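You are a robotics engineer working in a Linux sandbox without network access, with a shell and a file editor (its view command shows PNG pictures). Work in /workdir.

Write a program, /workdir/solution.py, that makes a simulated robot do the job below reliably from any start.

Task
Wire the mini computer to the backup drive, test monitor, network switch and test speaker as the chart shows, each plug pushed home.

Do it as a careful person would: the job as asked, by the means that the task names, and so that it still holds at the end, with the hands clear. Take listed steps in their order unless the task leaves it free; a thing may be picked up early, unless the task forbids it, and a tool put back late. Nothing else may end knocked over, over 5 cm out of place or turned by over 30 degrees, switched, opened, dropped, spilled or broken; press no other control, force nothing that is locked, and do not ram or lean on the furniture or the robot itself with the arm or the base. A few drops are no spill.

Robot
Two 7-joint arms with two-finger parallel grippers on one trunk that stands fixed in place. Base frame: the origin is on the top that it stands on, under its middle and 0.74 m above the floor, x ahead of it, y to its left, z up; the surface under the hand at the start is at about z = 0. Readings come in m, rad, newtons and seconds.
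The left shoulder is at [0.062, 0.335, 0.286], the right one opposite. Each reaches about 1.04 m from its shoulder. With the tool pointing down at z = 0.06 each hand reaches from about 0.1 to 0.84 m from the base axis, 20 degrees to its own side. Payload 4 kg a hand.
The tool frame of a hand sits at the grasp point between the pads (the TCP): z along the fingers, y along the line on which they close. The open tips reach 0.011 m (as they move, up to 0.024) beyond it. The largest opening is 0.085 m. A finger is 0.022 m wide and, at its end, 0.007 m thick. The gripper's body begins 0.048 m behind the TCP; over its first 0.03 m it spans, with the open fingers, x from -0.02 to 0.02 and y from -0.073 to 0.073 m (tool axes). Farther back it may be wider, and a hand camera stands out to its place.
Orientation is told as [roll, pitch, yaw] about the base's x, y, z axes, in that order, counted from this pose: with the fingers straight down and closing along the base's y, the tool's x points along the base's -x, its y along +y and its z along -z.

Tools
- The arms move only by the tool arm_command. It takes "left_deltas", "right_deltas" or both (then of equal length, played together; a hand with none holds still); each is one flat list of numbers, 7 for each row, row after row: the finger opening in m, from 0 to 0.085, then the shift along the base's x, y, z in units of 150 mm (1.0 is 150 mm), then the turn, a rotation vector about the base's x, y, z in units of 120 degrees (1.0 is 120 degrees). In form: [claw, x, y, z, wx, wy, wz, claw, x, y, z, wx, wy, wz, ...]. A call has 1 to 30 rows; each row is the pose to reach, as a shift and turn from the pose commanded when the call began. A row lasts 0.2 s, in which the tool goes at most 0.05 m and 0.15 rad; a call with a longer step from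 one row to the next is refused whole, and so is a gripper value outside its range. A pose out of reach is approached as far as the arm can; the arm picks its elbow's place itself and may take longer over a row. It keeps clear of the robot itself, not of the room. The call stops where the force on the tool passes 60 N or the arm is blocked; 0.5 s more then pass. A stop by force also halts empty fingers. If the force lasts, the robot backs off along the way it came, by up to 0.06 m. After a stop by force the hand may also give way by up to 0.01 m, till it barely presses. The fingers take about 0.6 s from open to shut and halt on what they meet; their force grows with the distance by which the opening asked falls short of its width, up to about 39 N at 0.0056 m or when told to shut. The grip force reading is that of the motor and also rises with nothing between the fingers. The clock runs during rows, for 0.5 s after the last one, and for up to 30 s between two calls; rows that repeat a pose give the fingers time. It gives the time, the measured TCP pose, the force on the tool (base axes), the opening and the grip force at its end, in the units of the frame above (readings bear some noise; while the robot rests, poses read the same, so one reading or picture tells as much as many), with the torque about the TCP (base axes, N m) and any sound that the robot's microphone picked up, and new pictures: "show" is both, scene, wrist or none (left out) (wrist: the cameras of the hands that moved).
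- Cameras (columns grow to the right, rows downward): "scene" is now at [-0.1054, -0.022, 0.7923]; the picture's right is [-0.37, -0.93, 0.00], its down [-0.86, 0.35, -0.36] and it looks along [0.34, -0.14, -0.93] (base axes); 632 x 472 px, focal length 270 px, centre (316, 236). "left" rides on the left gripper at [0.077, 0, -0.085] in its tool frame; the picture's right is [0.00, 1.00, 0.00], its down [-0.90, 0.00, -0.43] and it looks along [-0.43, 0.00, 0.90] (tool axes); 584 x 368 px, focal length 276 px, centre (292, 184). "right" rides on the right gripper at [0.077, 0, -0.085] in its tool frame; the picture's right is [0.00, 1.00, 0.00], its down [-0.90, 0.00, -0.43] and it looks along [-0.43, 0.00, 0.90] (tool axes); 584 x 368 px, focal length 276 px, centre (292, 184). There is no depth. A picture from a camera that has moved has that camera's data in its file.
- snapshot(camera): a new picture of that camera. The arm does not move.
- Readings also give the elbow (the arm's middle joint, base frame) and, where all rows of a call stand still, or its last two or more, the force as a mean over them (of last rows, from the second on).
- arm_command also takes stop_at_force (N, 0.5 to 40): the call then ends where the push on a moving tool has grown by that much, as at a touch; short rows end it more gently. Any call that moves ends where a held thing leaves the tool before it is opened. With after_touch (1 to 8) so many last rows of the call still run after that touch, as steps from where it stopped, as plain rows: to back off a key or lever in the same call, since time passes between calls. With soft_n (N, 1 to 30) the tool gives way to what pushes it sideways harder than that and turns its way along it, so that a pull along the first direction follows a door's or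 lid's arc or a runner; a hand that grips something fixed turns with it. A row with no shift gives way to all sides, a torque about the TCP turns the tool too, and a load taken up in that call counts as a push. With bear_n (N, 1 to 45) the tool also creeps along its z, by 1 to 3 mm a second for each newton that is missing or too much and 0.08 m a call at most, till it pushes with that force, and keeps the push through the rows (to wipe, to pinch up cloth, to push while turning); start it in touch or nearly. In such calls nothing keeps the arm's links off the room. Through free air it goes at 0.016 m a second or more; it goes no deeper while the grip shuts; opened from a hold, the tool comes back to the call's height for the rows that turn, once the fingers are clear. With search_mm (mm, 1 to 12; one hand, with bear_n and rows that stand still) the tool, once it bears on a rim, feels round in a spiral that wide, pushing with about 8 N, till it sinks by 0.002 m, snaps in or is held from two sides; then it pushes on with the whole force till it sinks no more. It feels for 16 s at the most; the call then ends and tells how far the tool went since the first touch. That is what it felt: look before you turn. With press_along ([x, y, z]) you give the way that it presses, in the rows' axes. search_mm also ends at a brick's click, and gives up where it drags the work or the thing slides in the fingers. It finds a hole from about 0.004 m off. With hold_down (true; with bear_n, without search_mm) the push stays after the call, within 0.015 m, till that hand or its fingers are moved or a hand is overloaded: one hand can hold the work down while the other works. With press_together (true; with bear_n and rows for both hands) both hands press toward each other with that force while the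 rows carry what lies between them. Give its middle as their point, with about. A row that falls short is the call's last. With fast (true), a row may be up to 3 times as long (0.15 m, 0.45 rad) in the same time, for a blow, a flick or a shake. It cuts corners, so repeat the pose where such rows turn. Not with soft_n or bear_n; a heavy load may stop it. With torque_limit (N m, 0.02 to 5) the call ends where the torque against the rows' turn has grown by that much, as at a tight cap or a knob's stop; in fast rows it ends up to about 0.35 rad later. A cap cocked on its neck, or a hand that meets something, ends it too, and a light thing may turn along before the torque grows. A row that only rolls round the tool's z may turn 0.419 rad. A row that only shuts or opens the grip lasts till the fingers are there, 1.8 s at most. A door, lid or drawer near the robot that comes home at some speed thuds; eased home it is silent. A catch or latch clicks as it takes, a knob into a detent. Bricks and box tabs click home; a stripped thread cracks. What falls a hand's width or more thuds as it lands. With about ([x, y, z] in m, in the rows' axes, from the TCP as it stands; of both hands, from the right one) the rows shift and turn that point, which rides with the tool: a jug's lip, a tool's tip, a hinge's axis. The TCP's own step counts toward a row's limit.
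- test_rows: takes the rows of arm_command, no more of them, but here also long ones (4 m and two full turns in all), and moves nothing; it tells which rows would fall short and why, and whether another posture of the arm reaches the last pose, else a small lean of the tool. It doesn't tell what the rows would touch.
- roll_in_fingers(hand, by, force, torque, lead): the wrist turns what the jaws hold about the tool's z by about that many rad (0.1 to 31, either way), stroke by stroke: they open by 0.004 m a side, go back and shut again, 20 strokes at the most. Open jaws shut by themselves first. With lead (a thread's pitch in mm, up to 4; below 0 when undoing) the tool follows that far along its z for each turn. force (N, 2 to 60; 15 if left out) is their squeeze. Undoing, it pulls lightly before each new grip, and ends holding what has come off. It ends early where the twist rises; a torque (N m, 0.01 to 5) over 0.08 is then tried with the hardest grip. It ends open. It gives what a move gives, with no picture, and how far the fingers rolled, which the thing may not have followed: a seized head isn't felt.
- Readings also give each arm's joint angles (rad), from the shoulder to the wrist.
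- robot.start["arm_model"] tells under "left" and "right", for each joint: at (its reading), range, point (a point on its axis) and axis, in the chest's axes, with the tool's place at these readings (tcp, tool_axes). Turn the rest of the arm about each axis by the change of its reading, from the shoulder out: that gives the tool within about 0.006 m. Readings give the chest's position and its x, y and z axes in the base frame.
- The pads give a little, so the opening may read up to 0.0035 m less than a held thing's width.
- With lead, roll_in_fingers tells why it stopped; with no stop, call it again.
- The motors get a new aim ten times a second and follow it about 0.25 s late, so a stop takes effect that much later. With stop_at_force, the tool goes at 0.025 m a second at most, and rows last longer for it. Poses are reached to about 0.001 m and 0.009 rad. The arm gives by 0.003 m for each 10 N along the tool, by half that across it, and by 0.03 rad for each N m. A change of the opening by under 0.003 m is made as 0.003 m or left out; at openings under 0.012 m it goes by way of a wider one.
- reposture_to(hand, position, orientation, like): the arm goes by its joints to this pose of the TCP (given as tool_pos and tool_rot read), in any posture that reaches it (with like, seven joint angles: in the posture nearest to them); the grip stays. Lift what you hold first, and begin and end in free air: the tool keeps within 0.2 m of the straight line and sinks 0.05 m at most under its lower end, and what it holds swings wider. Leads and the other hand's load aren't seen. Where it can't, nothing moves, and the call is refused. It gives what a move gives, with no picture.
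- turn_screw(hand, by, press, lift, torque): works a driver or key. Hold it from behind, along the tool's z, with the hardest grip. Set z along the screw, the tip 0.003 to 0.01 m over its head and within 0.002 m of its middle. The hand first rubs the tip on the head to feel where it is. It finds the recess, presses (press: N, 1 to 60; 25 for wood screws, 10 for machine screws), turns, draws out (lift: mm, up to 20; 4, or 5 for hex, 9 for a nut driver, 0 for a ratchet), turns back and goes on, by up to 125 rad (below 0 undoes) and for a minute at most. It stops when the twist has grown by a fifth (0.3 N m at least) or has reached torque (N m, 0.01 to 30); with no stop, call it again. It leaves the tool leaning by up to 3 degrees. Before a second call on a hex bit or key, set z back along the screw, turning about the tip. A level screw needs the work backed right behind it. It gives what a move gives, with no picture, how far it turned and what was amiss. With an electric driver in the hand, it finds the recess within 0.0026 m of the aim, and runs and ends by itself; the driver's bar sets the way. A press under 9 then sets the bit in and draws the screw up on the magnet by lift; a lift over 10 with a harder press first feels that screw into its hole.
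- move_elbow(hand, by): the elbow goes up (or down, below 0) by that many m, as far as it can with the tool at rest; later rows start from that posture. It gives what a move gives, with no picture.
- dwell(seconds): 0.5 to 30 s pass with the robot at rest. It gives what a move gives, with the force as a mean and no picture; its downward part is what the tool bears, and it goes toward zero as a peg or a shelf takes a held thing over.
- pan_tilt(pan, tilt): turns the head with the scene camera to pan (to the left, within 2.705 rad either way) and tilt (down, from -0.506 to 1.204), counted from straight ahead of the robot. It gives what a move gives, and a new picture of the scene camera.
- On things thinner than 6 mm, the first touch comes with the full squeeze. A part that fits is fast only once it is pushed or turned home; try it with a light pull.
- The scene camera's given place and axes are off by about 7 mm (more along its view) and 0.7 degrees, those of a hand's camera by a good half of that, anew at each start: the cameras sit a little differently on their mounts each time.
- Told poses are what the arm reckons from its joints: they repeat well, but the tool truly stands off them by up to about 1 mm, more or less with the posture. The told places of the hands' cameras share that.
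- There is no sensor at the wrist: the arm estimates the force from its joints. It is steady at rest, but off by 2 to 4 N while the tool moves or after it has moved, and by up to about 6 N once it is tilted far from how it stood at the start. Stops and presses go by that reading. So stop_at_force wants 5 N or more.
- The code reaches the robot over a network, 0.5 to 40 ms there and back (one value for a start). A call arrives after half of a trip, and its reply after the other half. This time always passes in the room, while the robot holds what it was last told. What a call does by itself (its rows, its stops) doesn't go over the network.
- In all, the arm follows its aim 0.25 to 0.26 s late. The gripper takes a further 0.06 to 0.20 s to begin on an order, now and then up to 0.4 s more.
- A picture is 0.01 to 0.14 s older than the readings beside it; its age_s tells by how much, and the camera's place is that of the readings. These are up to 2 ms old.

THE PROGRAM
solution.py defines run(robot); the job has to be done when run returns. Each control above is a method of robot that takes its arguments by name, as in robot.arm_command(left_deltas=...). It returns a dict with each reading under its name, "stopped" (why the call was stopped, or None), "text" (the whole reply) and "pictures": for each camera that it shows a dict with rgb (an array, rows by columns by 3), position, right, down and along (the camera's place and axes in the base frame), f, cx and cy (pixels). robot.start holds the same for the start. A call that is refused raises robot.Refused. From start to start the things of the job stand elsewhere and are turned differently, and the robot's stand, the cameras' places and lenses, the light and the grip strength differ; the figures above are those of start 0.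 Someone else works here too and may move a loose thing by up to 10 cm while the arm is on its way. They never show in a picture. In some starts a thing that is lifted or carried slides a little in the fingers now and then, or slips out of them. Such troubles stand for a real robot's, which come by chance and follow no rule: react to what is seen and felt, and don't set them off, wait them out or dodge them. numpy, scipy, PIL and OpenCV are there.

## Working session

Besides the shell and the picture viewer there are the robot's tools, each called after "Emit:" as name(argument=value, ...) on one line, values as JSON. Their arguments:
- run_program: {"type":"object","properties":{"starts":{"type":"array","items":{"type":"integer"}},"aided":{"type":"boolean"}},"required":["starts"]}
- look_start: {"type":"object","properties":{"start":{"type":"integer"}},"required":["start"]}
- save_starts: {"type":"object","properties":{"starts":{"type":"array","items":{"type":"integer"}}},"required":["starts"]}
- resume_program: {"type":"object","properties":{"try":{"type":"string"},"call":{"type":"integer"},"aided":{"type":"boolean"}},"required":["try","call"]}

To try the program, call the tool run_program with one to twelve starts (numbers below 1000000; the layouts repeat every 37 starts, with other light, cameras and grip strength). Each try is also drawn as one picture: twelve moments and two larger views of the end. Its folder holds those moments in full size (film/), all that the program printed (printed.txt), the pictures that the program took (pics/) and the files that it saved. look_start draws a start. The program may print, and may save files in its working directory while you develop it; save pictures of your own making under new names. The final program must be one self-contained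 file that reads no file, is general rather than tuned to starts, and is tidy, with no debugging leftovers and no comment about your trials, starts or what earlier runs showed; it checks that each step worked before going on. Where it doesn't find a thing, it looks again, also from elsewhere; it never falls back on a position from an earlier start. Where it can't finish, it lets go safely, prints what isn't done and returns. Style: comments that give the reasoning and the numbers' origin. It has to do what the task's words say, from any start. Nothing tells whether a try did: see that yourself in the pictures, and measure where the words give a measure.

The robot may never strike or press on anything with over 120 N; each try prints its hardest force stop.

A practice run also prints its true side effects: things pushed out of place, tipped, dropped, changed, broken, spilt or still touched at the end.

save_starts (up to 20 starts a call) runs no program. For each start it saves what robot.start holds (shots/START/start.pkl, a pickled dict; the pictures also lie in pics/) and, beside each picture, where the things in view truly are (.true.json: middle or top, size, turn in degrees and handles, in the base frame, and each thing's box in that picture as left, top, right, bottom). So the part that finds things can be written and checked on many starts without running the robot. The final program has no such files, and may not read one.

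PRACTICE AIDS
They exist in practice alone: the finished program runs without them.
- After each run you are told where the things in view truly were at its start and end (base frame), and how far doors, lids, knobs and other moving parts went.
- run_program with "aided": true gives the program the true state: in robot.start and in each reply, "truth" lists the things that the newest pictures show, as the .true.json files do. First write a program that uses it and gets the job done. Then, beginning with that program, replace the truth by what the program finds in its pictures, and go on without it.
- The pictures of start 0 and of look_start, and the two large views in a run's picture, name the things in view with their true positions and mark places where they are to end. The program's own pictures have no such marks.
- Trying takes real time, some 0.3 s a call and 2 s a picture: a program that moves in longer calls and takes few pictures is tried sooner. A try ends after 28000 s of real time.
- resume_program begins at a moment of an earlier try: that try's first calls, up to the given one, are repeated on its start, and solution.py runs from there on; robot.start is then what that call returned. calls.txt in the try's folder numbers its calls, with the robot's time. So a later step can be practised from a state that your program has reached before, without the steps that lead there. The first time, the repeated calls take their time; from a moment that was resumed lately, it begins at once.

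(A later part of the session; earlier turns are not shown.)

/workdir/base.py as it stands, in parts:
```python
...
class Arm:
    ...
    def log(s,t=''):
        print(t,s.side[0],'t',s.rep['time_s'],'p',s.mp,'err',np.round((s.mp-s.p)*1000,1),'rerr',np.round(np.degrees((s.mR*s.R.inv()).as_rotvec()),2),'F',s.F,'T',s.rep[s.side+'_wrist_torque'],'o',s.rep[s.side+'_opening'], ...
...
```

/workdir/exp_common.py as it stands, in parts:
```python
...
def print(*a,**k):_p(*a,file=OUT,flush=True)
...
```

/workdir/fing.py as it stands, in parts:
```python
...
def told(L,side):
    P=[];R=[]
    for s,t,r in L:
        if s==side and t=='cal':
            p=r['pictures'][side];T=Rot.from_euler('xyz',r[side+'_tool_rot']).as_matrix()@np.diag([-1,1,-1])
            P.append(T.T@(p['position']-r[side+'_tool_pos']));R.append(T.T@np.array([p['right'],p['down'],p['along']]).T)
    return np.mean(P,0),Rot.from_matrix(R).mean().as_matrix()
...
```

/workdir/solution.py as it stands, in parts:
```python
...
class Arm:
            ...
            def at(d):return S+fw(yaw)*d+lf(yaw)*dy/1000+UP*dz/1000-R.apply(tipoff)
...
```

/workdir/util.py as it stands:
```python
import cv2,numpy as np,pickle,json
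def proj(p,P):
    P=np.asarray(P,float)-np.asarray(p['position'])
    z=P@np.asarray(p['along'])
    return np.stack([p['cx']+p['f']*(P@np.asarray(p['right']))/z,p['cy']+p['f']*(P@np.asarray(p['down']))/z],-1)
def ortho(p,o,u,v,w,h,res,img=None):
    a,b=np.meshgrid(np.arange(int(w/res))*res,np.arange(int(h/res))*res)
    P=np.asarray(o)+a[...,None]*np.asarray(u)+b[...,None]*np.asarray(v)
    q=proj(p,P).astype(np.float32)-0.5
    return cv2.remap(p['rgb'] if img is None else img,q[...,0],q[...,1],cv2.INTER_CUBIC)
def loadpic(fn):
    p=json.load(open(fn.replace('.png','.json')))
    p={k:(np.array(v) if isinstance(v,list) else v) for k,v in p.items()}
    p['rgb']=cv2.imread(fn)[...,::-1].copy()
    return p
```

```bash
cd /workdir && cat fing3.py; echo ------; cat fing.py | head -120; echo -----; cat ba1.py; ls runs runs/003_start0 shots/0 shots/0/pics; cat shots/0/pics/*scene*.true.json | head -120
```

```text
from fing import *
D_=pickle.load(open('fingers.pkl','rb'))
def edges(m):
    hy,zt,dn,dl=m;hw=.011
    A=[];D=[];N=[]
    for s in(1,-1):
        for a,b,n,k in (((-hw+dl,hy,zt-.033),(-hw+dl,hy,zt-.006),(-1,-1,0),16),((-.005,hy,zt),(.005,hy,zt),(0,-1,0),12),((hw-dn,hy+.0012,zt-dn),(hw-dn,hy+.0065,zt-dn),(0,0,1),6)):
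            a=np.array(a)*[1,s,1];b=np.array(b)*[1,s,1]
            for t in np.linspace(0,1,k):A.append(a+(b-a)*t);D.append((b-a)/np.linalg.norm(b-a));N.append(np.array(n)*[1,s,1])
    return np.array(A),np.array(D),np.array(N,float)
m=np.array([.0426,.011,.0014,0]);T=np.array([d[2][:3] for d in D_]);T0=T.copy()
for rng in (6,3,3):
    A,D,N=edges(m);O=[]
    for (P,R,c0,g),t in zip(D_,T):
        c=np.r_[t,c0[3:]]
        q=pr(A,P,R,c);d=pr(A+D*.001,P,R,c)-q;n=np.c_[d[:,1],-d[:,0]];n/=np.linalg.norm(n,axis=1)[:,None];n*=np.sign(((pr(A+N*.001,P,R,c)-q)*n).sum(1))[:,None]
        ts=np.arange(-rng,rng+.01,.1);Q=q[:,None]+ts[None,:,None]*n[:,None]
        gr=samp(g,Q+.7*n[:,None])-samp(g,Q-.7*n[:,None]);w=np.clip(gr-.6*gr.max(1)[:,None],0,None)+1e-9;O.append((q+n*((w*ts).sum(1)/w.sum(1))[:,None],n))
    def f(x):
        A=edges(x[:4])[0];T=x[4:].reshape(6,3)
        return np.r_[np.concatenate([((pr(A,P,R,np.r_[t,c0[3:]])-e)*n).sum(1) for (P,R,c0,g),t,(e,n) in zip(D_,T,O)])/.3,(T-T0).ravel()/.001,(x[0]-.0426)/.0001,(x[1]-.011)/.0003]
    s=least_squares(f,np.r_[m,T.ravel()],x_scale=.001,loss='soft_l1');m=s.x[:4];T=s.x[4:].reshape(6,3)
print(m*1000);print((T-T0)*1000);r=s.fun[:6*68].reshape(6,68)*.3;print(r.std(1),r.mean(0).round(1))
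for (P,R,c0,g),t,(e,n) in zip(D_,T,O):
    s2=least_squares(lambda x:np.r_[((pr(edges(m)[0],P,R,x)-e)*n).sum(1)/.2,x[3:]/.005],np.r_[t,0,0,0],x_scale=.001,loss='soft_l1')
    X=np.array([-.025,0,.019]);print(np.degrees(s2.x[3:]),np.degrees(c0[3:]),(s2.x[:3]-t)*1000,pr(X,P,R,s2.x)-pr(X,P,R,np.r_[t,c0[3:]]))
------
from util import *
from scipy.optimize import least_squares
from scipy.ndimage import map_coordinates
from scipy.spatial.transform import Rotation as Rot
np.set_printoptions(precision=3,suppress=True,linewidth=200)
BA={(0,'left'):[-5.37,-.50,-4.06,.087,-.123,.028],(0,'right'):[.99,-1.77,.32,-.026,-.365,.14],(1,'left'):[.97,-.94,2.01,.163,.157,-.49],(1,'right'):[-3.67,1.55,-7.78,.029,-.152,.308],(2,'left'):[-1.51,.25,1.61,.039,-.396,-.29],(2,'right'):[-3.52,.93,-.75,.114,-.521,-.142]}
def told(L,side):
    P=[];R=[]
    for s,t,r in L:
        if s==side and t=='cal':
            p=r['pictures'][side];T=Rot.from_euler('xyz',r[side+'_tool_rot']).as_matrix()@np.diag([-1,1,-1])
            P.append(T.T@(p['position']-r[side+'_tool_pos']));R.append(T.T@np.array([p['right'],p['down'],p['along']]).T)
    return np.mean(P,0),Rot.from_matrix(R).mean().as_matrix()
def pr(X,P,R,c):
    R2=R@Rot.from_rotvec(c[3:6]).as_matrix();Y=(X-P-R@c[:3])@R2
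    return Y[...,:2]/Y[...,2:]*275.7+[292,184]
def edges(hw=.011,hy=.0426,zt=.011):
    A=[];D=[];N=[]
    for s in(1,-1):
        for a,b,n,k in (((-hw,hy,zt-.033),(-hw,hy,zt-.003),(-1,-1,0),16),((-hw+.003,hy,zt),(hw-.003,hy,zt),(0,-1,0),12),((hw,hy+.0012,zt),(hw,hy+.0052,zt),(0,0,1),5)):
            a=np.array(a)*[1,s,1];b=np.array(b)*[1,s,1]
            for t in np.linspace(0,1,k):A.append(a+(b-a)*t);D.append((b-a)/np.linalg.norm(b-a));N.append(np.array(n)*[1,s,1])
    return np.array(A),np.array(D),np.array(N,float)
def samp(g,q):return map_coordinates(g,[q[...,1]-.5,q[...,0]-.5],order=1,mode='nearest')
if __name__=='__main__':
  out=[];data=[]
  for k in (0,1,2):
    L=pickle.load(open(f'runs/004_start{k}/log.pkl','rb'))
    for side in('left','right'):
        P,R=told(L,side);c=np.array(BA[k,side])*np.r_[[.001]*3,[np.pi/180]*3]
        g=np.mean([r['pictures'][side]['rgb'].mean(2) for s,t,r in L if s==side and t=='cal'],0)
        A,D,N=edges()
        c0=c.copy()
        for rng in (8,4,3):
            q=pr(A,P,R,c);d=pr(A+D*.001,P,R,c)-q;n=np.c_[d[:,1],-d[:,0]];n/=np.linalg.norm(n,axis=1)[:,None];n*=np.sign(((pr(A+N*.001,P,R,c)-q)*n).sum(1))[:,None]
            ts=np.arange(-rng,rng+.01,.1);Q=q[:,None]+ts[None,:,None]*n[:,None]
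            gr=samp(g,Q+.7*n[:,None])-samp(g,Q-.7*n[:,None]);w=np.clip(gr-.6*gr.max(1)[:,None],0,None);e=q+n*((w*ts).sum(1)/w.sum(1))[:,None]
            s=least_squares(lambda x:((pr(A,P,R,np.r_[x,c0[3:]])-e)*n).sum(1),c[:3],x_scale=.001,loss='soft_l1',f_scale=.3);c=np.r_[s.x,c0[3:]]
        s2=least_squares(lambda x:np.r_[((pr(A,P,R,x)-e)*n).sum(1)/.3,x[3:]/.005],c,x_scale=.001,loss='soft_l1')
        print(k,side,P*1000,'eul',np.degrees(Rot.from_matrix(R).as_euler('xyz')),'BA',c0[:3]*1000,'fit-BA',(c-c0)[:3]*1000,'res',[round(x.mean(),2) for x in np.split(s.fun,[16,28,33,49,61])],'rot',np.degrees(s2.x[3:]),np.degrees(c0[3:]))
        im=cv2.resize(np.clip(g*1.5,0,255).astype(np.uint8),None,fx=3,fy=3,interpolation=cv2.INTER_CUBIC);im=cv2.cvtColor(im,cv2.COLOR_GRAY2BGR)
        for u in pr(A,P,R,c):cv2.circle(im,tuple(int(v) for v in u*3),1,(0,0,255),-1)
        out.append(im[650:,400:1350])
  cv2.imwrite('v/a.png',np.vstack([np.hstack(out[i:i+2]) for i in (0,)]))
-----
from util import *
from scipy.optimize import least_squares
from scipy.spatial.transform import Rotation as Rot
np.set_printoptions(precision=4,suppress=True,linewidth=200)
L=pickle.load(open('runs/003_start0/log.pkl','rb'))
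pics=[r['pictures']['left'] for s,t,r in L]
def cam(p,c):
    R=np.array([p['right'],p['down'],p['along']]).T
    R=Rot.from_matrix(R).as_matrix()
    R2=R@Rot.from_rotvec(c[3:6]).as_matrix()
    q=dict(p);q.update(position=p['position']+R@c[:3],right=R2[:,0],down=R2[:,1],along=R2[:,2]);return q
def face(c,yaw,w,h):
    n=np.array([np.cos(yaw),np.sin(yaw),0]);u=np.array([n[1],-n[0],0])
    return np.array([c[0],c[1],h])-0.06*n-u*w/2,u,np.array([0,0,-1.])
if __name__=='__main__':
    o,u,v=face((.446,-.052),np.radians(-3),.25,.07)
    ims=[ortho(pics[i],o,u,v,.25,.08,.0003)[...,::-1] for i in (2,3,4,5,6,7,8,15)]
    cv2.imwrite('v/a.png',np.vstack([np.hstack(ims[i:i+2]) for i in (0,2,4,6)]))
    for s,t,r in L[2:5]:
        p=r['pictures']['left'];R=Rot.from_euler('xyz',r['left_tool_rot']).as_matrix()@np.diag([-1,1,-1])
        print(R.T@(p['position']-r['left_tool_pos']),R.T@p['right'],R.T@p['down'],R.T@p['along'],p['f'])
runs:
002_start0
003_start0
004_start0
004_start1
004_start2
005_start0
006_start0

runs/003_start0:
calls.txt
film
film.png
log.pkl
pics
printed.txt
solution.py

shots/0:
pics
start.pkl

shots/0/pics:
000_left.json
000_left.png
000_left.true.json
000_right.json
000_right.png
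000_right.true.json
000_scene.json
000_scene.png
000_scene.true.json
{"time_s": 0.0, "things": [{"name": "white usb lead", "centre": [0.235, 0.106, 0.003], "corners": [[0.2, 0.069, 0.002], [0.234, 0.032, 0.006], [0.306, 0.128, 0.006], [0.26, 0.152, 0.002]], "top_z": 0.006, "box": [217, 227, 258, 254]}, {"name": "white plug", "centre": [0.256, 0.016, 0.006], "size": [0.017, 0.011, 0.039], "yaw": -127.0, "tilt": 90, "foot_top_z": [0.0, 0.011], "box": [256, 222, 264, 236]}, {"name": "white plug", "centre": [0.328, 0.112, 0.006], "size": [0.017, 0.011, 0.039], "yaw": -127.0, "tilt": 90, "foot_top_z": [0.0, 0.011], "box": [219, 213, 228, 227]}, {"name": "red video lead", "centre": [0.185, 0.13, 0.003], "corners": [[0.154, 0.274, 0.002], [0.193, -0.014, 0.002], [0.286, -0.014, 0.006], [0.246, 0.296, 0.006]], "top_z": 0.006, "box": [171, 216, 278, 291]}, {"name": "red plug", "centre": [0.314, -0.01, 0.006], "size": [0.021, 0.012, 0.039], "yaw": -83.0, "tilt": 90, "foot_top_z": [0.0, 0.012], "box": [258, 204, 268, 217]}, {"name": "red plug", "centre": [0.273, 0.3, 0.006], "size": [0.021, 0.012, 0.039], "yaw": -83.0, "tilt": 90, "foot_top_z": [0.0, 0.012], "box": [163, 250, 174, 264]}, {"name": "yellow network lead", "centre": [0.201, -0.213, 0.003], "corners": [[0.187, -0.273, 0.002], [0.235, -0.289, 0.007], [0.256, -0.15, 0.007], [0.205, -0.151, 0.002]], "top_z": 0.007, "box": [310, 201, 355, 226]}, {"name": "yellow plug", "centre": [0.285, -0.155, 0.007], "size": [0.014, 0.013, 0.043], "yaw": -99.0, "tilt": 90, "foot_top_z": [0.0, 0.013], "box": [305, 195, 311, 210]}, {"name": "yellow plug", "centre": [0.264, -0.293, 0.007], "size": [0.014, 0.013, 0.043], "yaw": -99.0, "tilt": 90, "foot_top_z": [0.0, 0.013], "box": [346, 187, 353, 201]}, {"name": "green audio lead", "centre":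 [0.2, -0.273, 0.003], "corners": [[0.17, -0.12, 0.002], [0.208, -0.431, 0.002], [0.302, -0.429, 0.006], [0.26, -0.096, 0.006]], "top_z": 0.006, "box": [293, 171, 395, 238]}, {"name": "green plug", "centre": [0.29, -0.092, 0.006], "size": [0.011, 0.011, 0.044], "yaw": -83.0, "tilt": 90, "foot_top_z": [0.0, 0.011], "box": [286, 202, 295, 215]}, {"name": "green plug", "centre": [0.332, -0.426, 0.006], "size": [0.011, 0.011, 0.044], "yaw": -83.0, "tilt": 90, "foot_top_z": [0.0, 0.011], "box": [372, 159, 382, 171]}, {"name": "test speaker", "centre": [0.447, -0.402, 0.075], "size": [0.092, 0.12, 0.15], "yaw": -101.0, "tilt": 0, "foot_top_z": [0.0, 0.15], "box": [339, 92, 382, 157]}, {"name": "backup drive", "centre": [0.454, 0.125, 0.055], "size": [0.072, 0.12, 0.11], "yaw": -94.0, "tilt": 0, "foot_top_z": [0.0, 0.11], "box": [183, 151, 225, 207]}, {"name": "network switch", "centre": [0.428, -0.254, 0.031], "size": [0.132, 0.12, 0.062], "yaw": -91.0, "tilt": 0, "foot_top_z": [0.0, 0.062], "box": [295, 128, 345, 178]}, {"name": "mini computer", "centre": [0.446, -0.052, 0.032], "size": [0.232, 0.12, 0.064], "yaw": -93.0, "tilt": 0, "foot_top_z": [0.0, 0.064], "box": [219, 139, 300, 198]}]}
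```

View /workdir/start0/pics/000_scene.png

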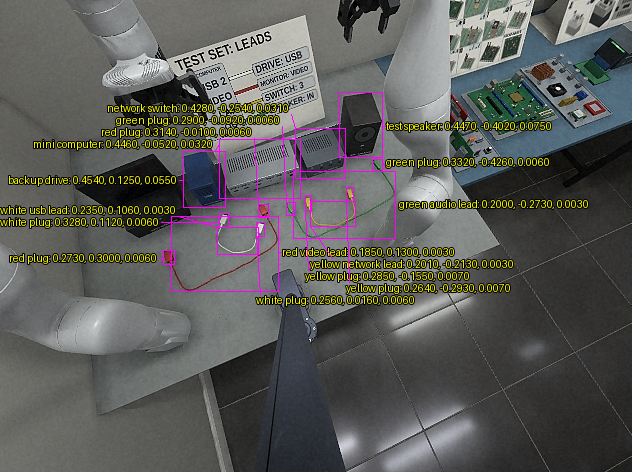

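```bash
cd /workdir && cat > m.py <<'E'
import pickle,cv2,numpy as np
L=pickle.load(open('runs/003_start0/log.pkl','rb'))
ims=[]
for i in (2,9,10,11,12,18):
    s,t,r=L[i];print(i,t,r['left_tool_pos'],r['left_tool_rot'])
    ims.append(r['pictures']['left']['rgb'][...,::-1])
cv2.imwrite('v/a.png',np.vstack([np.hstack(ims[i:i+2]) for i in (0,2,4)]))
s=pickle.load(open('shots/0/start.pkl','rb'))
print(s.keys());print(s['text']);print({k:v for k,v in s['pictures']['left'].items() if k!='rgb'});print(s['arm_model'])
E
python3 m.py
```

```text
2 pc [0.34, -0.0503, 0.0499] [-0.002, -0.345, 0.002]
9 drive [0.3398, 0.1254, 0.0499] [-0.002, -0.347, 0.004]
10 mon [0.3496, 0.2958, 0.0699] [-0.005, -0.051, -0.003]
11 sw [0.3292, -0.2546, 0.05] [0.002, -0.435, 0.0]
12 spk [0.3305, -0.3899, 0.0701] [-0.473, -0.393, 0.019]
18 over [0.3002, -0.0, 0.2002] [-0.004, -0.177, 0.002]
dict_keys(['stopped', 'text', 'time_s', 'left_tool_pos', 'left_tool_rot', 'left_ft_force', 'left_wrist_torque', 'left_opening', 'left_gripper_force', 'left_joint angles', 'left_elbow', 'right_tool_pos', 'right_tool_rot', 'right_ft_force', 'right_wrist_torque', 'right_opening', 'right_gripper_force', 'right_joint angles', 'right_elbow', 'chest position', 'chest axes', 'head pan, tilt', 'pictures', 'arm_model'])
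time_s: 0.0
left_tool_pos: [0.368, 0.0791, 0.3574]
left_tool_rot: [-0.002, -0.001, 0.0]
left_ft_force: [0.0, 0.0, 0.0]
left_wrist_torque: [0.0, 0.0, 0.0]
left_opening: 0.0852
left_gripper_force: 0.0
left_joint angles: [0.471, 0.215, -0.269, 1.463, 0.056, 1.471, 2.403]
left_elbow: [0.1411, 0.295, 0.697]
right_tool_pos: [0.5057, -0.4044, 0.3372]
right_tool_rot: [0.0, -0.002, 0.002]
right_ft_force: [0.0, 0.0, 0.0]
right_wrist_torque: [0.0, 0.0, 0.0]
right_opening: 0.0852
right_gripper_force: 0.1
right_joint angles: [0.51, 0.475, 1.112, 1.375, -0.422, 1.543, -2.576]
right_elbow: [0.237, -0.241, 0.657]
chest position: [-0.0, 0.0, 0.2857]
chest axes: [[1.0, 0.0004, 0.0], [-0.0004, 1.0, 0.0], [0.0, 0.0, 1.0]]
head pan, tilt: [-0.382, 1.201]
{'position': array([0.2917, 0.0799, 0.442 ]), 'right': array([-1.e-03,  1.e+00,  3.e-04]), 'down': array([9.030e-01, 7.000e-04, 4.297e-01]), 'along': array([ 4.298e-01,  8.000e-04, -9.030e-01]), 'f': 275.7, 'cx': 292.0, 'cy': 184.0, 'age_s': 0.02}
{'left': {'at': [0.47072, 0.2145, -0.26808, 1.46171, 0.05637, 1.47096, 2.40314], 'range': [[-3.05433, 3.05433], [-2.19911, 2.19911], [-3.05433, 3.05433], [0.03491, 2.53073], [-3.05433, 3.05433], [-2.04204, 2.04204], [-3.05433, 3.05433]], 'point': [[0.06, 0.33, -0.1283], [0.0624, 0.3348, 0.0], [0.1052, 0.3202, 0.2056], [0.1409, 0.2951, 0.4115], [0.29, 0.1508, 0.3915], [0.3679, 0.0797, 0.3812], [0.3679, 0.0793, 0.2137]], 'axis': [[0.0, 0.0, -1.0], [0.4536, 0.8912, 0.0], [0.1897, -0.0965, 0.9771], [0.668, 0.742, -0.0564], [0.7359, -0.67, -0.0977], [0.6731, 0.7395, -0.0004], [0.0012, -0.0016, -1.0]], 'slides': [False, False, False, False, False, False, False], 'tcp': [0.3681, 0.079, 0.0717], 'tool_axes': [[-1.0, 0.0, -0.0012], [0.0, 1.0, -0.0016], [0.0012, -0.0016, -1.0]]}, 'right': {'at': [0.50999, 0.47473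, 1.11143, 1.37549, -0.42254, 1.54339, -2.57593], 'range': [[-3.05433, 3.05433], [-2.19911, 2.19911], [-3.05433, 3.05433], [0.03491, 2.53073], [-3.05433, 3.05433], [-2.04204, 2.04204], [-3.05433, 3.05433]], 'point': [[0.06, -0.33, -0.1283], [0.0626, -0.3347, 0.0], [0.1497, -0.2933, 0.1872], [0.2366, -0.2414, 0.3717], [0.4157, -0.348, 0.3636], [0.5052, -0.4046, 0.3608], [0.5055, -0.4045, 0.1934]], 'axis': [[0.0, 0.0, 1.0], [-0.4882, 0.8727, 0.0], [-0.3989, -0.2231, -0.8894], [0.4793, 0.7761, -0.4097], [-0.8443, 0.5353, 0.0262], [0.5354, 0.8446, 0.0002], [-0.0011, 0.0004, 1.0]], 'slides': [False, False, False, False, False, False, False], 'tcp': [0.5056, -0.4046, 0.0513], 'tool_axes': [[-1.0, -0.0006, -0.0011], [-0.0006, 1.0, -0.0004], [0.0011, -0.0004, -1.0]]}}
```

View /workdir/v/a.png

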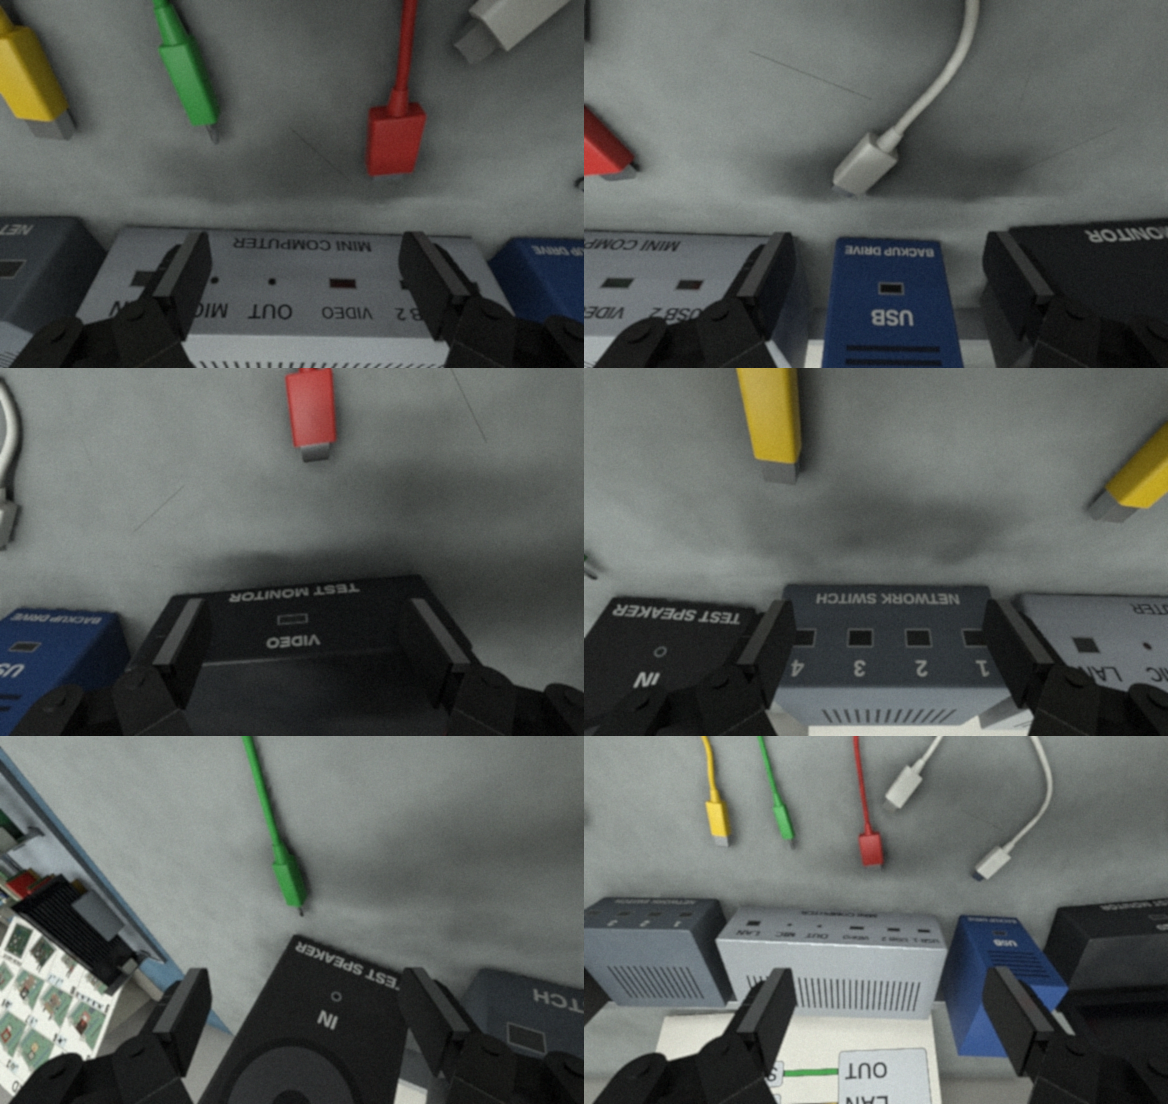

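```bash
cd /workdir && mkdir -p src
cat > src/10_geometry.py <<'E'
import itertools

import cv2
import numpy as np
from scipy import ndimage, optimize
from scipy.spatial.transform import Rotation

inv = np.linalg.inv


class Setback(Exception):
    """A step did not work; the caller looks again and tries anew."""


# ---------------------------------------------------------------- geometry
# Lengths are in m, angles in degrees, poses are 4 x 4 matrices. A plug's frame
# sits in the middle of its body's front, x along the tip and z up. A socket's
# frame is that of a plug pushed home in it. A device's frame lies on the table
# under the middle of its front, x into the device.

def pose(x=0.0, y=0.0, z=0.0, yaw=0.0, lean=0.0, roll=0.0):
    """Positive lean lifts the x axis, so that a hanging hand points ahead."""
    result = np.eye(4)
    result[:3, :3] = Rotation.from_euler("ZXY", [yaw, roll, -lean], degrees=True).as_matrix()
    result[:3, 3] = x, y, z
    return result


DOWN = np.diag([-1.0, 1.0, -1.0, 1.0])  # the tool's axes with the fingers straight down


def place(frame, points):
    return np.asarray(points) @ frame[:3, :3].T + frame[:3, 3]


def heading(frame):
    return np.degrees(np.arctan2(frame[1, 0], frame[0, 0]))


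def distance(a, b):
    return np.linalg.norm(a[:3, 3] - b[:3, 3])


def turn_between(a, b):
    return Rotation.from_matrix(b[:3, :3] @ a[:3, :3].T).as_rotvec()


def at_height(frame, z):
    result = frame.copy()
    result[2, 3] = z
    return result


def line(a, b, step, turn_step=0.13):
    """Poses after a up to b, at most step (m) and turn_step (rad) apart."""
    turn = turn_between(a, b)
    count = int(max(distance(a, b) / step, np.linalg.norm(turn) / turn_step)) + 1
    shares = np.arange(1, count + 1)[:, None] / count
    result = np.tile(np.eye(4), (count, 1, 1))
    result[:, :3, :3] = Rotation.from_rotvec(shares * turn).as_matrix() @ a[:3, :3]
    result[:, :3, 3] = a[:3, 3] + shares * (b[:3, 3] - a[:3, 3])
    return list(result)


E
cat > t1.py <<'E'
exec(open('src/10_geometry.py').read())
import pickle,glob
np.set_printoptions(precision=3,suppress=True,linewidth=200)
UPPER,FORE,HAND=0.421,0.3143,0.3095
def postures(side,tool,sw):
    m=1 if side=='left' else -1
    S=np.array([0.06,0.33*m,0.286])
    W=tool[:3,3]-HAND*tool[:3,2]
    d=np.linalg.norm(W-S);ax=(W-S)/d
    al=(UPPER**2-FORE**2+d*d)/(2*d)
    left=np.cross([0,0,1],ax);left/=np.linalg.norm(left);up=np.cross(ax,left)
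    out=np.cos(sw)[:,None]*up+np.sin(sw)[:,None]*left
    E=S+al*ax+np.sqrt(UPPER**2-al**2)*out
    u=(E-S)/UPPER;f=(W-E)/FORE;h=np.cross(out,ax)
    Ru=np.stack([np.cross(h,u),h,u],2);Rf=np.stack([np.cross(h,f),h,f],2)
    a=Rotation.from_matrix(Ru).as_euler('ZYZ')
    b=Rotation.from_matrix(Rf.transpose(0,2,1)@tool[:3,:3]@np.diag([-1,-1,1])).as_euler('ZYZ')
    q=np.c_[a,np.arccos((u*f).sum(1)),b]*[-m,1,m,1,m,1,m]
    return q,E
def tool(r,s):
    T=np.eye(4);T[:3,:3]=Rotation.from_euler('xyz',r[s+'_tool_rot']).as_matrix();T[:3,3]=r[s+'_tool_pos'];return T@DOWN
R=[(s,pickle.load(open(f'shots/{k}/start.pkl','rb'))) for k in range(4) for s in('left','right')]
R+=[(s,r) for s,t,r in pickle.load(open('runs/003_start0/log.pkl','rb'))[8:19]]
sw=np.radians(np.arange(-120,120,1.))
for s,r in R:
    q,E=postures(s,tool(r,s),sw);i=np.linalg.norm(E-r[s+'_elbow'],axis=1).argmin()
    print(s,np.degrees(sw[i]).round(),np.array(r[s+'_joint angles']),q[i]-r[s+'_joint angles'],E[i]-r[s+'_elbow'])
E
python3 t1.py; cat runs/004_start0/calls.txt | head -20; cat runs/006_start0/calls.txt | tail -5; ls -la --time-style=full-iso runs/006_start0 runs/004_start*
```

```text
left 6.0 [ 0.471  0.215 -0.269  1.463  0.056  1.471  2.403] [-0.075 -0.003 -0.098  0.008  0.019 -0.    -0.024] [0.001 0.001 0.001]
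right 32.0 [ 0.51   0.475  1.112  1.375 -0.422  1.543 -2.576] [-0.039  0.018 -0.048 -0.024 -0.006 -0.006 -0.011] [ 0.001  0.001 -0.   ]
left 11.0 [-0.031  0.255 -0.56   1.531  0.136  1.395  2.602] [-0.05  -0.009 -0.065  0.017  0.009  0.    -0.016] [-0.001 -0.002  0.   ]
right -41.0 [-0.618  0.599 -1.267  1.593  0.579  1.381  2.429] [-0.044 -0.013 -0.058  0.03  -0.003  0.008 -0.019] [-0.    -0.001 -0.   ]
left 11.0 [-0.145  0.215 -0.639  1.506  0.129  1.463  2.644] [-0.07  -0.01  -0.086  0.018  0.008  0.    -0.018] [-0.    -0.001  0.   ]
right -16.0 [-0.056  0.337 -0.682  1.557  0.216  1.325  2.491] [-0.045 -0.011 -0.062  0.019  0.01   0.002 -0.02 ] [-0.001  0.     0.001]
left 11.0 [-0.063  0.257 -0.571  1.613  0.141  1.316  2.613] [-0.055 -0.01  -0.07   0.017  0.01   0.    -0.018] [-0.001 -0.001 -0.   ]
right -46.0 [-0.684  0.592 -1.414  1.468  0.583  1.567  2.44 ] [-0.046 -0.013 -0.059  0.028 -0.007  0.011 -0.02 ] [ 0.001 -0.     0.   ]
left -16.0 [ 1.374  0.593  0.538  2.311  0.71  -0.332  1.321] [-0.025  0.01  -0.039 -0.013 -3.2    0.653 -3.088] [-0.    -0.001 -0.   ]
left -17.0 [ 1.295  0.576  0.586  2.447  0.885 -0.07   1.424] [-0.026  0.011 -0.042 -0.015 -3.38   0.129 -2.915] [ 0. -0. -0.]
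left 11.0 [-0.202  0.442 -0.407  2.367  0.517  0.356  2.496] [-0.024 -0.007 -0.036  0.012  0.031  0.006 -0.041] [-0.    -0.002  0.001]
left 10.0 [ 1.253  0.993 -0.168  1.227  0.712  0.955  1.372] [-0.017 -0.001 -0.04   0.006  0.038  0.015 -0.025] [ 0.001  0.    -0.001]
left 10.0 [ 1.215  1.005 -0.168  1.222  0.829  0.468  1.286] [-0.018 -0.001 -0.039  0.005  0.053  0.018 -0.033] [ 0.  0. -0.]
left 13.0 [ 1.068  0.838 -0.269  1.649  0.728  0.679  1.484] [-0.023 -0.002 -0.038  0.008  0.035  0.018 -0.027] [ 0.002 -0.    -0.001]
left 9.0 [ 1.066  0.777 -0.192  1.782  0.681  0.646  1.253] [-0.018 -0.003 -0.033  0.008  0.033  0.011 -0.03 ] [-0.  0.  0.]
left 5.0 [ 0.984  0.686 -0.108  2.012  0.759  0.461  1.265] [-0.017 -0.001 -0.029  0.006  0.036  0.01  -0.035] [-0.001 -0.     0.   ]
left -7.0 [ 1.237  0.599  0.251  2.327  1.339 -0.038  1.401] [-0.022  0.004 -0.036 -0.005 -3.585  0.057 -2.703] [ 0.    -0.001 -0.   ]
left 0.0 [1.119 0.766 0.023 1.777 0.138 0.836 0.365] [-0.011  0.001 -0.023  0.     0.019 -0.    -0.023] [-0.001 -0.002 -0.   ]
left 10.0 [ 0.717  0.332 -0.433  1.887  0.377  0.906  1.789] [-0.04  -0.007 -0.057  0.013  0.019  0.006 -0.026] [-0. -0. -0.]
1 2.1 s reposture_to
2 3.6 s arm_command
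3 5.4 s arm_command
4 7.0 s arm_command
5 8.5 s arm_command
6 10.1 s arm_command
7 12.1 s arm_command
8 13.6 s arm_command
9 15.1 s arm_command
10 16.8 s arm_command
11 18.5 s arm_command
12 20.1 s arm_command
13 21.2 s arm_command
14 22.5 s arm_command
15 24.2 s arm_command
16 25.5 s arm_command
17 27.1 s arm_command
18 28.4 s arm_command
19 29.6 s arm_command
20 30.5 s arm_command
145 262.2 s arm_command
146 264.1 s arm_command
147 265.0 s arm_command
148 266.4 s arm_command
149 267.5 s arm_command
runs/004_start0:
total 23824
drwxr-xr-x 4 agent agent     4096 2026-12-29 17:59:04.631104831 +0000 .
drwxr-xr-x 9 agent agent     4096 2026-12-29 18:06:51.035124503 +0000 ..
-rw-r--r-- 1 agent agent      868 1970-01-01 00:00:00.000000000 +0000 calls.txt
drwxr-xr-x 2 agent agent     4096 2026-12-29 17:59:04.619104830 +0000 film
-rw-r--r-- 1 agent agent  1372411 1970-01-01 00:00:00.000000000 +0000 film.png
-rw-r--r-- 1 agent agent 22979223 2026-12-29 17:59:00.283104648 +0000 log.pkl
drwxr-xr-x 2 agent agent     4096 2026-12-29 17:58:59.516879591 +0000 pics
-rw-r--r-- 1 agent agent     7289 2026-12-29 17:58:59.523104615 +0000 printed.txt
-rw-r--r-- 1 agent agent     4931 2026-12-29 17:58:05.029622049 +0000 solution.py

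runs/004_start1:
total 23804
drwxr-xr-x 4 agent agent     4096 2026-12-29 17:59:17.435105371 +0000 .
drwxr-xr-x 9 agent agent     4096 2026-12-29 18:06:51.035124503 +0000 ..
-rw-r--r-- 1 agent agent      873 1970-01-01 00:00:00.000000000 +0000 calls.txt
drwxr-xr-x 2 agent agent     4096 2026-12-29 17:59:17.427105371 +0000 film
-rw-r--r-- 1 agent agent  1354213 1970-01-01 00:00:00.000000000 +0000 film.png
-rw-r--r-- 1 agent agent 22979228 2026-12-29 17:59:12.967105183 +0000 log.pkl
drwxr-xr-x 2 agent agent     4096 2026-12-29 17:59:12.202013125 +0000 pics
-rw-r--r-- 1 agent agent     7265 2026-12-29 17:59:12.207105150 +0000 printed.txt
-rw-r--r-- 1 agent agent     4931 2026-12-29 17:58:04.825609503 +0000 solution.py

runs/004_start2:
total 23820
drwxr-xr-x 4 agent agent     4096 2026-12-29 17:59:11.631105126 +0000 .
drwxr-xr-x 9 agent agent     4096 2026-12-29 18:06:51.035124503 +0000 ..
-rw-r--r-- 1 agent agent      873 1970-01-01 00:00:00.000000000 +0000 calls.txt
drwxr-xr-x 2 agent agent     4096 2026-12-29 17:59:11.623105126 +0000 film
-rw-r--r-- 1 agent agent  1370216 1970-01-01 00:00:00.000000000 +0000 film.png
-rw-r--r-- 1 agent agent 22979385 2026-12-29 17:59:07.079104934 +0000 log.pkl
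drwxr-xr-x 2 agent agent     4096 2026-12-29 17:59:06.341474093 +0000 pics
-rw-r--r-- 1 agent agent     7295 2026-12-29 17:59:06.349727109 +0000 printed.txt
-rw-r--r-- 1 agent agent     4931 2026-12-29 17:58:04.287471108 +0000 solution.py

runs/006_start0:
total 41528
drwxr-xr-x 4 agent agent     4096 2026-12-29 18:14:34.467144050 +0000 .
drwxr-xr-x 9 agent agent     4096 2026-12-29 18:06:51.035124503 +0000 ..
-rw-r--r-- 1 agent agent     3406 1970-01-01 00:00:00.000000000 +0000 calls.txt
drwxr-xr-x 2 agent agent     4096 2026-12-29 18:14:34.451144049 +0000 film
-rw-r--r-- 1 agent agent  1312200 1970-01-01 00:00:00.000000000 +0000 film.png
-rw-r--r-- 1 agent agent 41169632 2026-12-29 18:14:27.359143750 +0000 log.pkl
-rw-r--r-- 1 agent agent     7090 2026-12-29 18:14:27.335143749 +0000 out.txt
drwxr-xr-x 2 agent agent     4096 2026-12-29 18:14:27.329788544 +0000 pics
-rw-r--r-- 1 agent agent        0 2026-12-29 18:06:51.348880152 +0000 printed.txt
-rw-r--r-- 1 agent agent     6868 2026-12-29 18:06:51.042397173 +0000 solution.py
```

```bash
cd /workdir && df -h . | tail -1 && cat runs/006_start0/pics/$(ls runs/006_start0/pics | head -1) && ls runs/006_start0/pics | head -8 && cat > src/20_arm.py <<'E'
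# -------------------------------------------------------------------- arms
# Link lengths, shoulder and joint ranges as robot.start["arm_model"] gives them.
UPPER_ARM, FOREARM, WRIST_TO_TCP = 0.421, 0.3143, 0.3095
SHOULDER = np.array([0.06, 0.33, 0.286])
JOINT_RANGE = np.array([3.05, 2.2, 3.05, np.inf, 3.05, 2.04, 3.05])
WRIST_REACH = 0.25, 0.725      # from the shoulder: elbow folded, elbow straight
SWIVELS = np.radians(np.arange(-70, 71, 5))
MIRROR = {"left": 1, "right": -1}
OPEN = 0.085
FINGERTIP = 0.024              # how far the nearly shut fingers reach beyond the TCP


def postures(side, tool):
    """Joint angles that reach a tool pose, and a cost for each set of them.

    There are two sets, wrist bent this way or that, for each swivel of the
    elbow round the line from the shoulder to the wrist.
    """
    mirror = MIRROR[side]
    shoulder = SHOULDER * [1, mirror, 1]
    wrist = tool[:3, 3] - WRIST_TO_TCP * tool[:3, 2]
    reach = np.linalg.norm(wrist - shoulder)
    spare = min(reach - WRIST_REACH[0], WRIST_REACH[1] - reach)
    if spare < 0:
        return np.zeros((1, 7)), np.array([np.inf])
    axis = (wrist - shoulder) / reach
    sideways = np.array([-axis[1], axis[0], 0]) / np.hypot(*axis[:2])
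    outward = np.outer(np.cos(SWIVELS), np.cross(axis, sideways)) + np.outer(np.sin(SWIVELS), sideways)
    along = (UPPER_ARM ** 2 - FOREARM ** 2 + reach ** 2) / (2 * reach)
    elbow = shoulder + along * axis + np.sqrt(UPPER_ARM ** 2 - along ** 2) * outward
    upper, fore, hinge = (elbow - shoulder) / UPPER_ARM, (wrist - elbow) / FOREARM, np.cross(outward, axis)

    def link(direction):
        return Rotation.from_matrix(np.stack([np.cross(hinge, direction), hinge, direction], axis=2))

    flange = Rotation.from_matrix(tool[:3, :3] * [-1, -1, 1])
    bent = np.c_[link(upper).as_euler("ZYZ"), np.arccos((upper * fore).sum(1)),
                 (link(fore).inv() * flange).as_euler("ZYZ")]
    flipped = bent * [1, 1, 1, 1, 1, -1, 1] - np.pi * np.sign(bent) * [0, 0, 0, 0, 1, 0, 1]
    joints = np.r_[bent, flipped] * [-mirror, 1, mirror, 1, mirror, 1, mirror]
    margin = (JOINT_RANGE - np.abs(joints)).min(1)
    cost = np.tile(4 * SWIVELS ** 2, 2) + 20 * np.clip(0.45 - margin, 0, None) ** 2
    cost += 2 * np.exp(-spare / 0.012)
    # A wall may stand close by on the left: the elbow keeps to its shoulder's line or the hand's.
    by_wall = np.tile(elbow[:, 1] > max(SHOULDER[1] + 0.03, tool[1, 3] + 0.05), 2)
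    # Big joint turns with the hand at rest look like a wrist turned inside out; keep to the usual side.
    cost[(margin < 0.1) | by_wall | (joints[:, 5] < -0.6)] = np.inf
    return joints, cost


def route(side, stops):
    """The cost of going straight from stop to stop, and the posture to begin in.

    The last joint cannot turn through the back of its range, so the first
    posture decides whether the rest of the way can be gone.
    """
    way = stops[:1] + [p for a, b in zip(stops, stops[1:]) for p in line(a, b, 0.05, 0.25)]
    later, total = postures(side, way[-1])
    for tool in way[-2::-1]:
        joints, cost = postures(side, tool)
        jump = np.abs(joints[:, None] - later[None]).max(2)
        later, total = joints, cost + (total + np.where(jump < 0.8, 2 * jump ** 2, np.inf)).min(1)
        if total.min() == np.inf:
            break
    return total.min() / len(way), later[total.argmin()]


def hull(opening):
    """Points on the outside of a hand, in its tool frame."""
    half = opening / 2
    sections = [  # from z, to z, least x, most x, half width
        (FINGERTIP, -0.01, -0.011, 0.011, half + 0.009),
        (-0.01, -0.02, -0.0135, 0.0135, half + 0.02),
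        (-0.02, -0.078, -0.02, 0.02, 0.06 + half / 3),
        (-0.078, -0.14, -0.0375, 0.0375, 0.025),    # the round base, as two slabs
        (-0.078, -0.14, -0.028, 0.028, 0.06),
        (-0.14, -0.3, -0.046, 0.046, 0.04),
        (-0.07, -0.11, 0.05, 0.1, 0.045)]           # the camera
    return np.array([point for z0, z1, x0, x1, y in sections for point in itertools.product(
        (x0, x1), np.linspace(-y, y, 5), np.linspace(z0, z1, int((z0 - z1) / 0.012) + 2))])


class Hand:
    """One arm, with its readings and the pose that it was last told."""

    def __init__(self, robot, side):
        self.robot, self.side = robot, side
        self.mount_error = None
        self._read(robot.start)
        self.told, self.told_opening = self.at, OPEN

    def _read(self, reply):
        self.reply = reply
        self.at = np.eye(4)
        self.at[:3, :3] = Rotation.from_euler("xyz", reply[self.side + "_tool_rot"]).as_matrix() @ DOWN[:3, :3]
        self.at[:3, 3] = reply[self.side + "_tool_pos"]
        self.force = np.array(reply[self.side + "_ft_force"])
        self.opening = reply[self.side + "_opening"]
        self.joints = np.array(reply[self.side + "_joint angles"])

    def _rows(self, way):
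        return {self.side + "_deltas": [float(value) for tool in way for value in (
            self.told_opening, *(tool[:3, 3] - self.told[:3, 3]) / 0.15,
            *turn_between(self.told, tool) / np.radians(120))]}

    def move(self, *stops, opening=None, step=0.04, rest=0, look=False, **guard):
        """Goes straight through the stops and rests for some rows; tells whether it arrived."""
        if opening is not None:
            self.told_opening = opening
        stops = [self.told, *stops]
        way = [p for a, b in zip(stops, stops[1:]) for p in line(a, b, step)] + stops[-1:] * rest
        for first in range(0, len(way), 30):
            part = way[first:first + 30]
            show = {"show": "wrist"} if look and first + 30 >= len(way) else {}
            self._read(self.robot.arm_command(**self._rows(part), **show, **guard))
            if self.reply["stopped"] or "out of reach" in self.reply["text"]:
                self.told = self.at    # the robot, too, goes on from where it got
                return False
            self.told = part[-1]
        return True

    def go(self, *stops, **options):
        if not self.move(*stops, **options):
            raise Setback(f"the {self.side} arm was stopped on its way")

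    def reposture(self, tool, joints):
        angles = Rotation.from_matrix((tool @ DOWN)[:3, :3]).as_euler("xyz")
        try:
            self._read(self.robot.reposture_to(hand=self.side, position=tool[:3, 3].tolist(),
                                               orientation=angles.tolist(), like=joints.tolist()))
        except self.robot.Refused as refusal:
            raise Setback(f"the {self.side} arm cannot change its posture") from refusal
        self.told = self.at if self.reply["stopped"] else tool


E
python3 - <<'E'
import pickle,numpy as np,json,glob
for k in range(20):
    T={}
    for f in glob.glob(f'/workdir/shots/{k}/pics/*.true.json'):
        for t in json.load(open(f))['things']:
            if 'yaw' in t:T[t['name'],tuple(t['centre'])]=t
    s=pickle.load(open(f'/workdir/shots/{k}/start.pkl','rb'))
    print(k,np.round(s['left_tool_pos'],2),np.round(s['right_tool_pos'],2),' '.join(f"{t['name'].split()[-1][:3] if 'plug' not in t['name'] else t['name'][0]}({t['centre'][0]*1000:.0f},{t['centre'][1]*1000:.0f},{t['yaw']+90:.0f})" for _,t in sorted(T.items()) if 'speaker' in t['name'] or 'green' in t['name'] or 'monitor' in t['name'] or 'red' in t['name'] or 'switch' in t['name']))
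E
```

```text
/dev/vda        252G  1.7G   80G   3% /
{"position": [0.2917, 0.0799, 0.442], "right": [-0.001, 1.0, 0.0003], "down": [0.903, 0.0007, 0.4297], "along": [0.4298, 0.0008, -0.903], "f": 275.7, "cx": 292.0, "cy": 184.0, "age_s": 0.02}000_left.json
000_left.png
000_right.json
000_right.png
000_scene.json
000_scene.png
002_left.json
002_left.png
0 [0.37 0.08 0.36] [ 0.51 -0.4   0.34] g(290,-92,7) g(332,-426,7) swi(428,-254,-1) r(273,300,7) r(314,-10,7) spe(447,-402,-11)
1 [0.42 0.18 0.33] [ 0.47 -0.27  0.27] g(241,5,14) g(322,-321,14) swi(458,-213,0) r(287,293,9) r(338,-16,9) mon(458,334,0) spe(444,-377,-8)
2 [0.42 0.19 0.36] [ 0.43 -0.15  0.3 ] g(278,-356,-5) g(307,-20,-5) swi(441,-211,4) r(327,-55,-2) r(342,258,-2) spe(449,-356,6)
3 [0.42 0.18 0.31] [ 0.47 -0.28  0.33] g(240,-4,17) g(337,-325,17) swi(429,-223,0) r(318,369,2) r(329,57,2) mon(458,334,0) spe(457,-364,-2)
4 [ 0.46 -0.03  0.37] [ 0.45 -0.46  0.3 ] g(244,-93,10) g(302,-424,10) swi(436,-319,10) r(344,292,0) r(347,-21,0) spe(435,-466,-11)
5 [0.43 0.15 0.35] [ 0.42 -0.19  0.35] g(260,-48,11) g(324,-378,11) swi(449,-204,1) r(336,360,4) r(354,48,3) mon(458,334,0) spe(448,-354,7)
6 [0.44 0.14 0.27] [ 0.41 -0.21  0.36] g(271,-55,10) g(330,-386,10) r(244,322,12) r(312,16,12) mon(458,334,0)
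7 [0.42 0.18 0.32] [ 0.47 -0.27  0.34] g(314,-360,0) g(315,-24,1) swi(440,-209,1) r(330,10,-5) r(350,322,-4) mon(458,334,0) spe(445,-352,-4)
8 [0.44 0.14 0.32] [ 0.48 -0.25  0.27] g(293,-354,-2) g(304,-18,-2) swi(458,-213,0) r(327,28,0) r(327,341,0) spe(458,-343,-2)
9 [ 0.45 -0.07  0.37] [ 0.44 -0.55  0.37] g(341,-161,0) g(343,-497,0) r(270,-118,-2) r(282,195,-2) spe(448,-504,-3)
10 [0.43 0.15 0.28] [ 0.48 -0.25  0.33] g(288,-379,-2) g(302,-43,-2) r(326,22,1) r(347,334,-2) mon(446,339,1) spe(450,-356,-1)
11 [ 0.46 -0.06  0.37] [ 0.45 -0.58  0.34] g(259,-181,2) g(270,-517,2) r(175,167,11) r(234,-140,11) spe(390,-512,-5)
12 [ 0.46 -0.02  0.37] [ 0.42 -0.42  0.3 ] g(247,-115,10) g(307,-446,10) swi(458,-313,0) r(254,216,12) r(321,-89,12) spe(448,-448,-7)
13 [0.44 0.14 0.29] [ 0.47 -0.27  0.33] g(227,-19,14) g(307,-345,14) swi(449,-217,4) r(281,327,8) r(325,17,8) spe(440,-365,-9)
14 [0.41 0.2  0.28] [ 0.43 -0.17  0.33] g(267,-7,8) g(308,-340,8) swi(436,-222,-2) r(314,30,1) r(321,342,0) mon(458,334,0) spe(456,-356,1)
15 [ 0.54 -0.04  0.29] [ 0.39 -0.49  0.36] g(244,-474,-9) g(296,-142,-9) r(167,245,24) r(294,-42,24) spe(400,-458,3)
16 [0.43 0.17 0.32] [ 0.43 -0.16  0.35] g(288,-43,0) g(289,-379,0) swi(453,-207,-6) r(278,33,-1) r(283,346,-1) mon(438,342,-9)
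17 [0.46 0.04 0.37] [ 0.34 -0.3   0.37] g(326,-159,2) g(340,-494,2) swi(447,-308,8) r(236,-158,-2) r(249,155,-2) spe(447,-457,-6)
18 [0.42 0.2  0.32] [ 0.47 -0.27  0.27] g(270,-26,3) g(290,-362,3) swi(451,-203,1) r(279,324,3) r(297,11,3) mon(458,334,0) spe(451,-364,-5)
19 [0.44 0.13 0.31] [ 0.43 -0.15  0.35] g(251,49,6) g(292,-286,5) swi(450,-215,2) r(276,326,2) r(290,13,3) mon(458,334,0)
```

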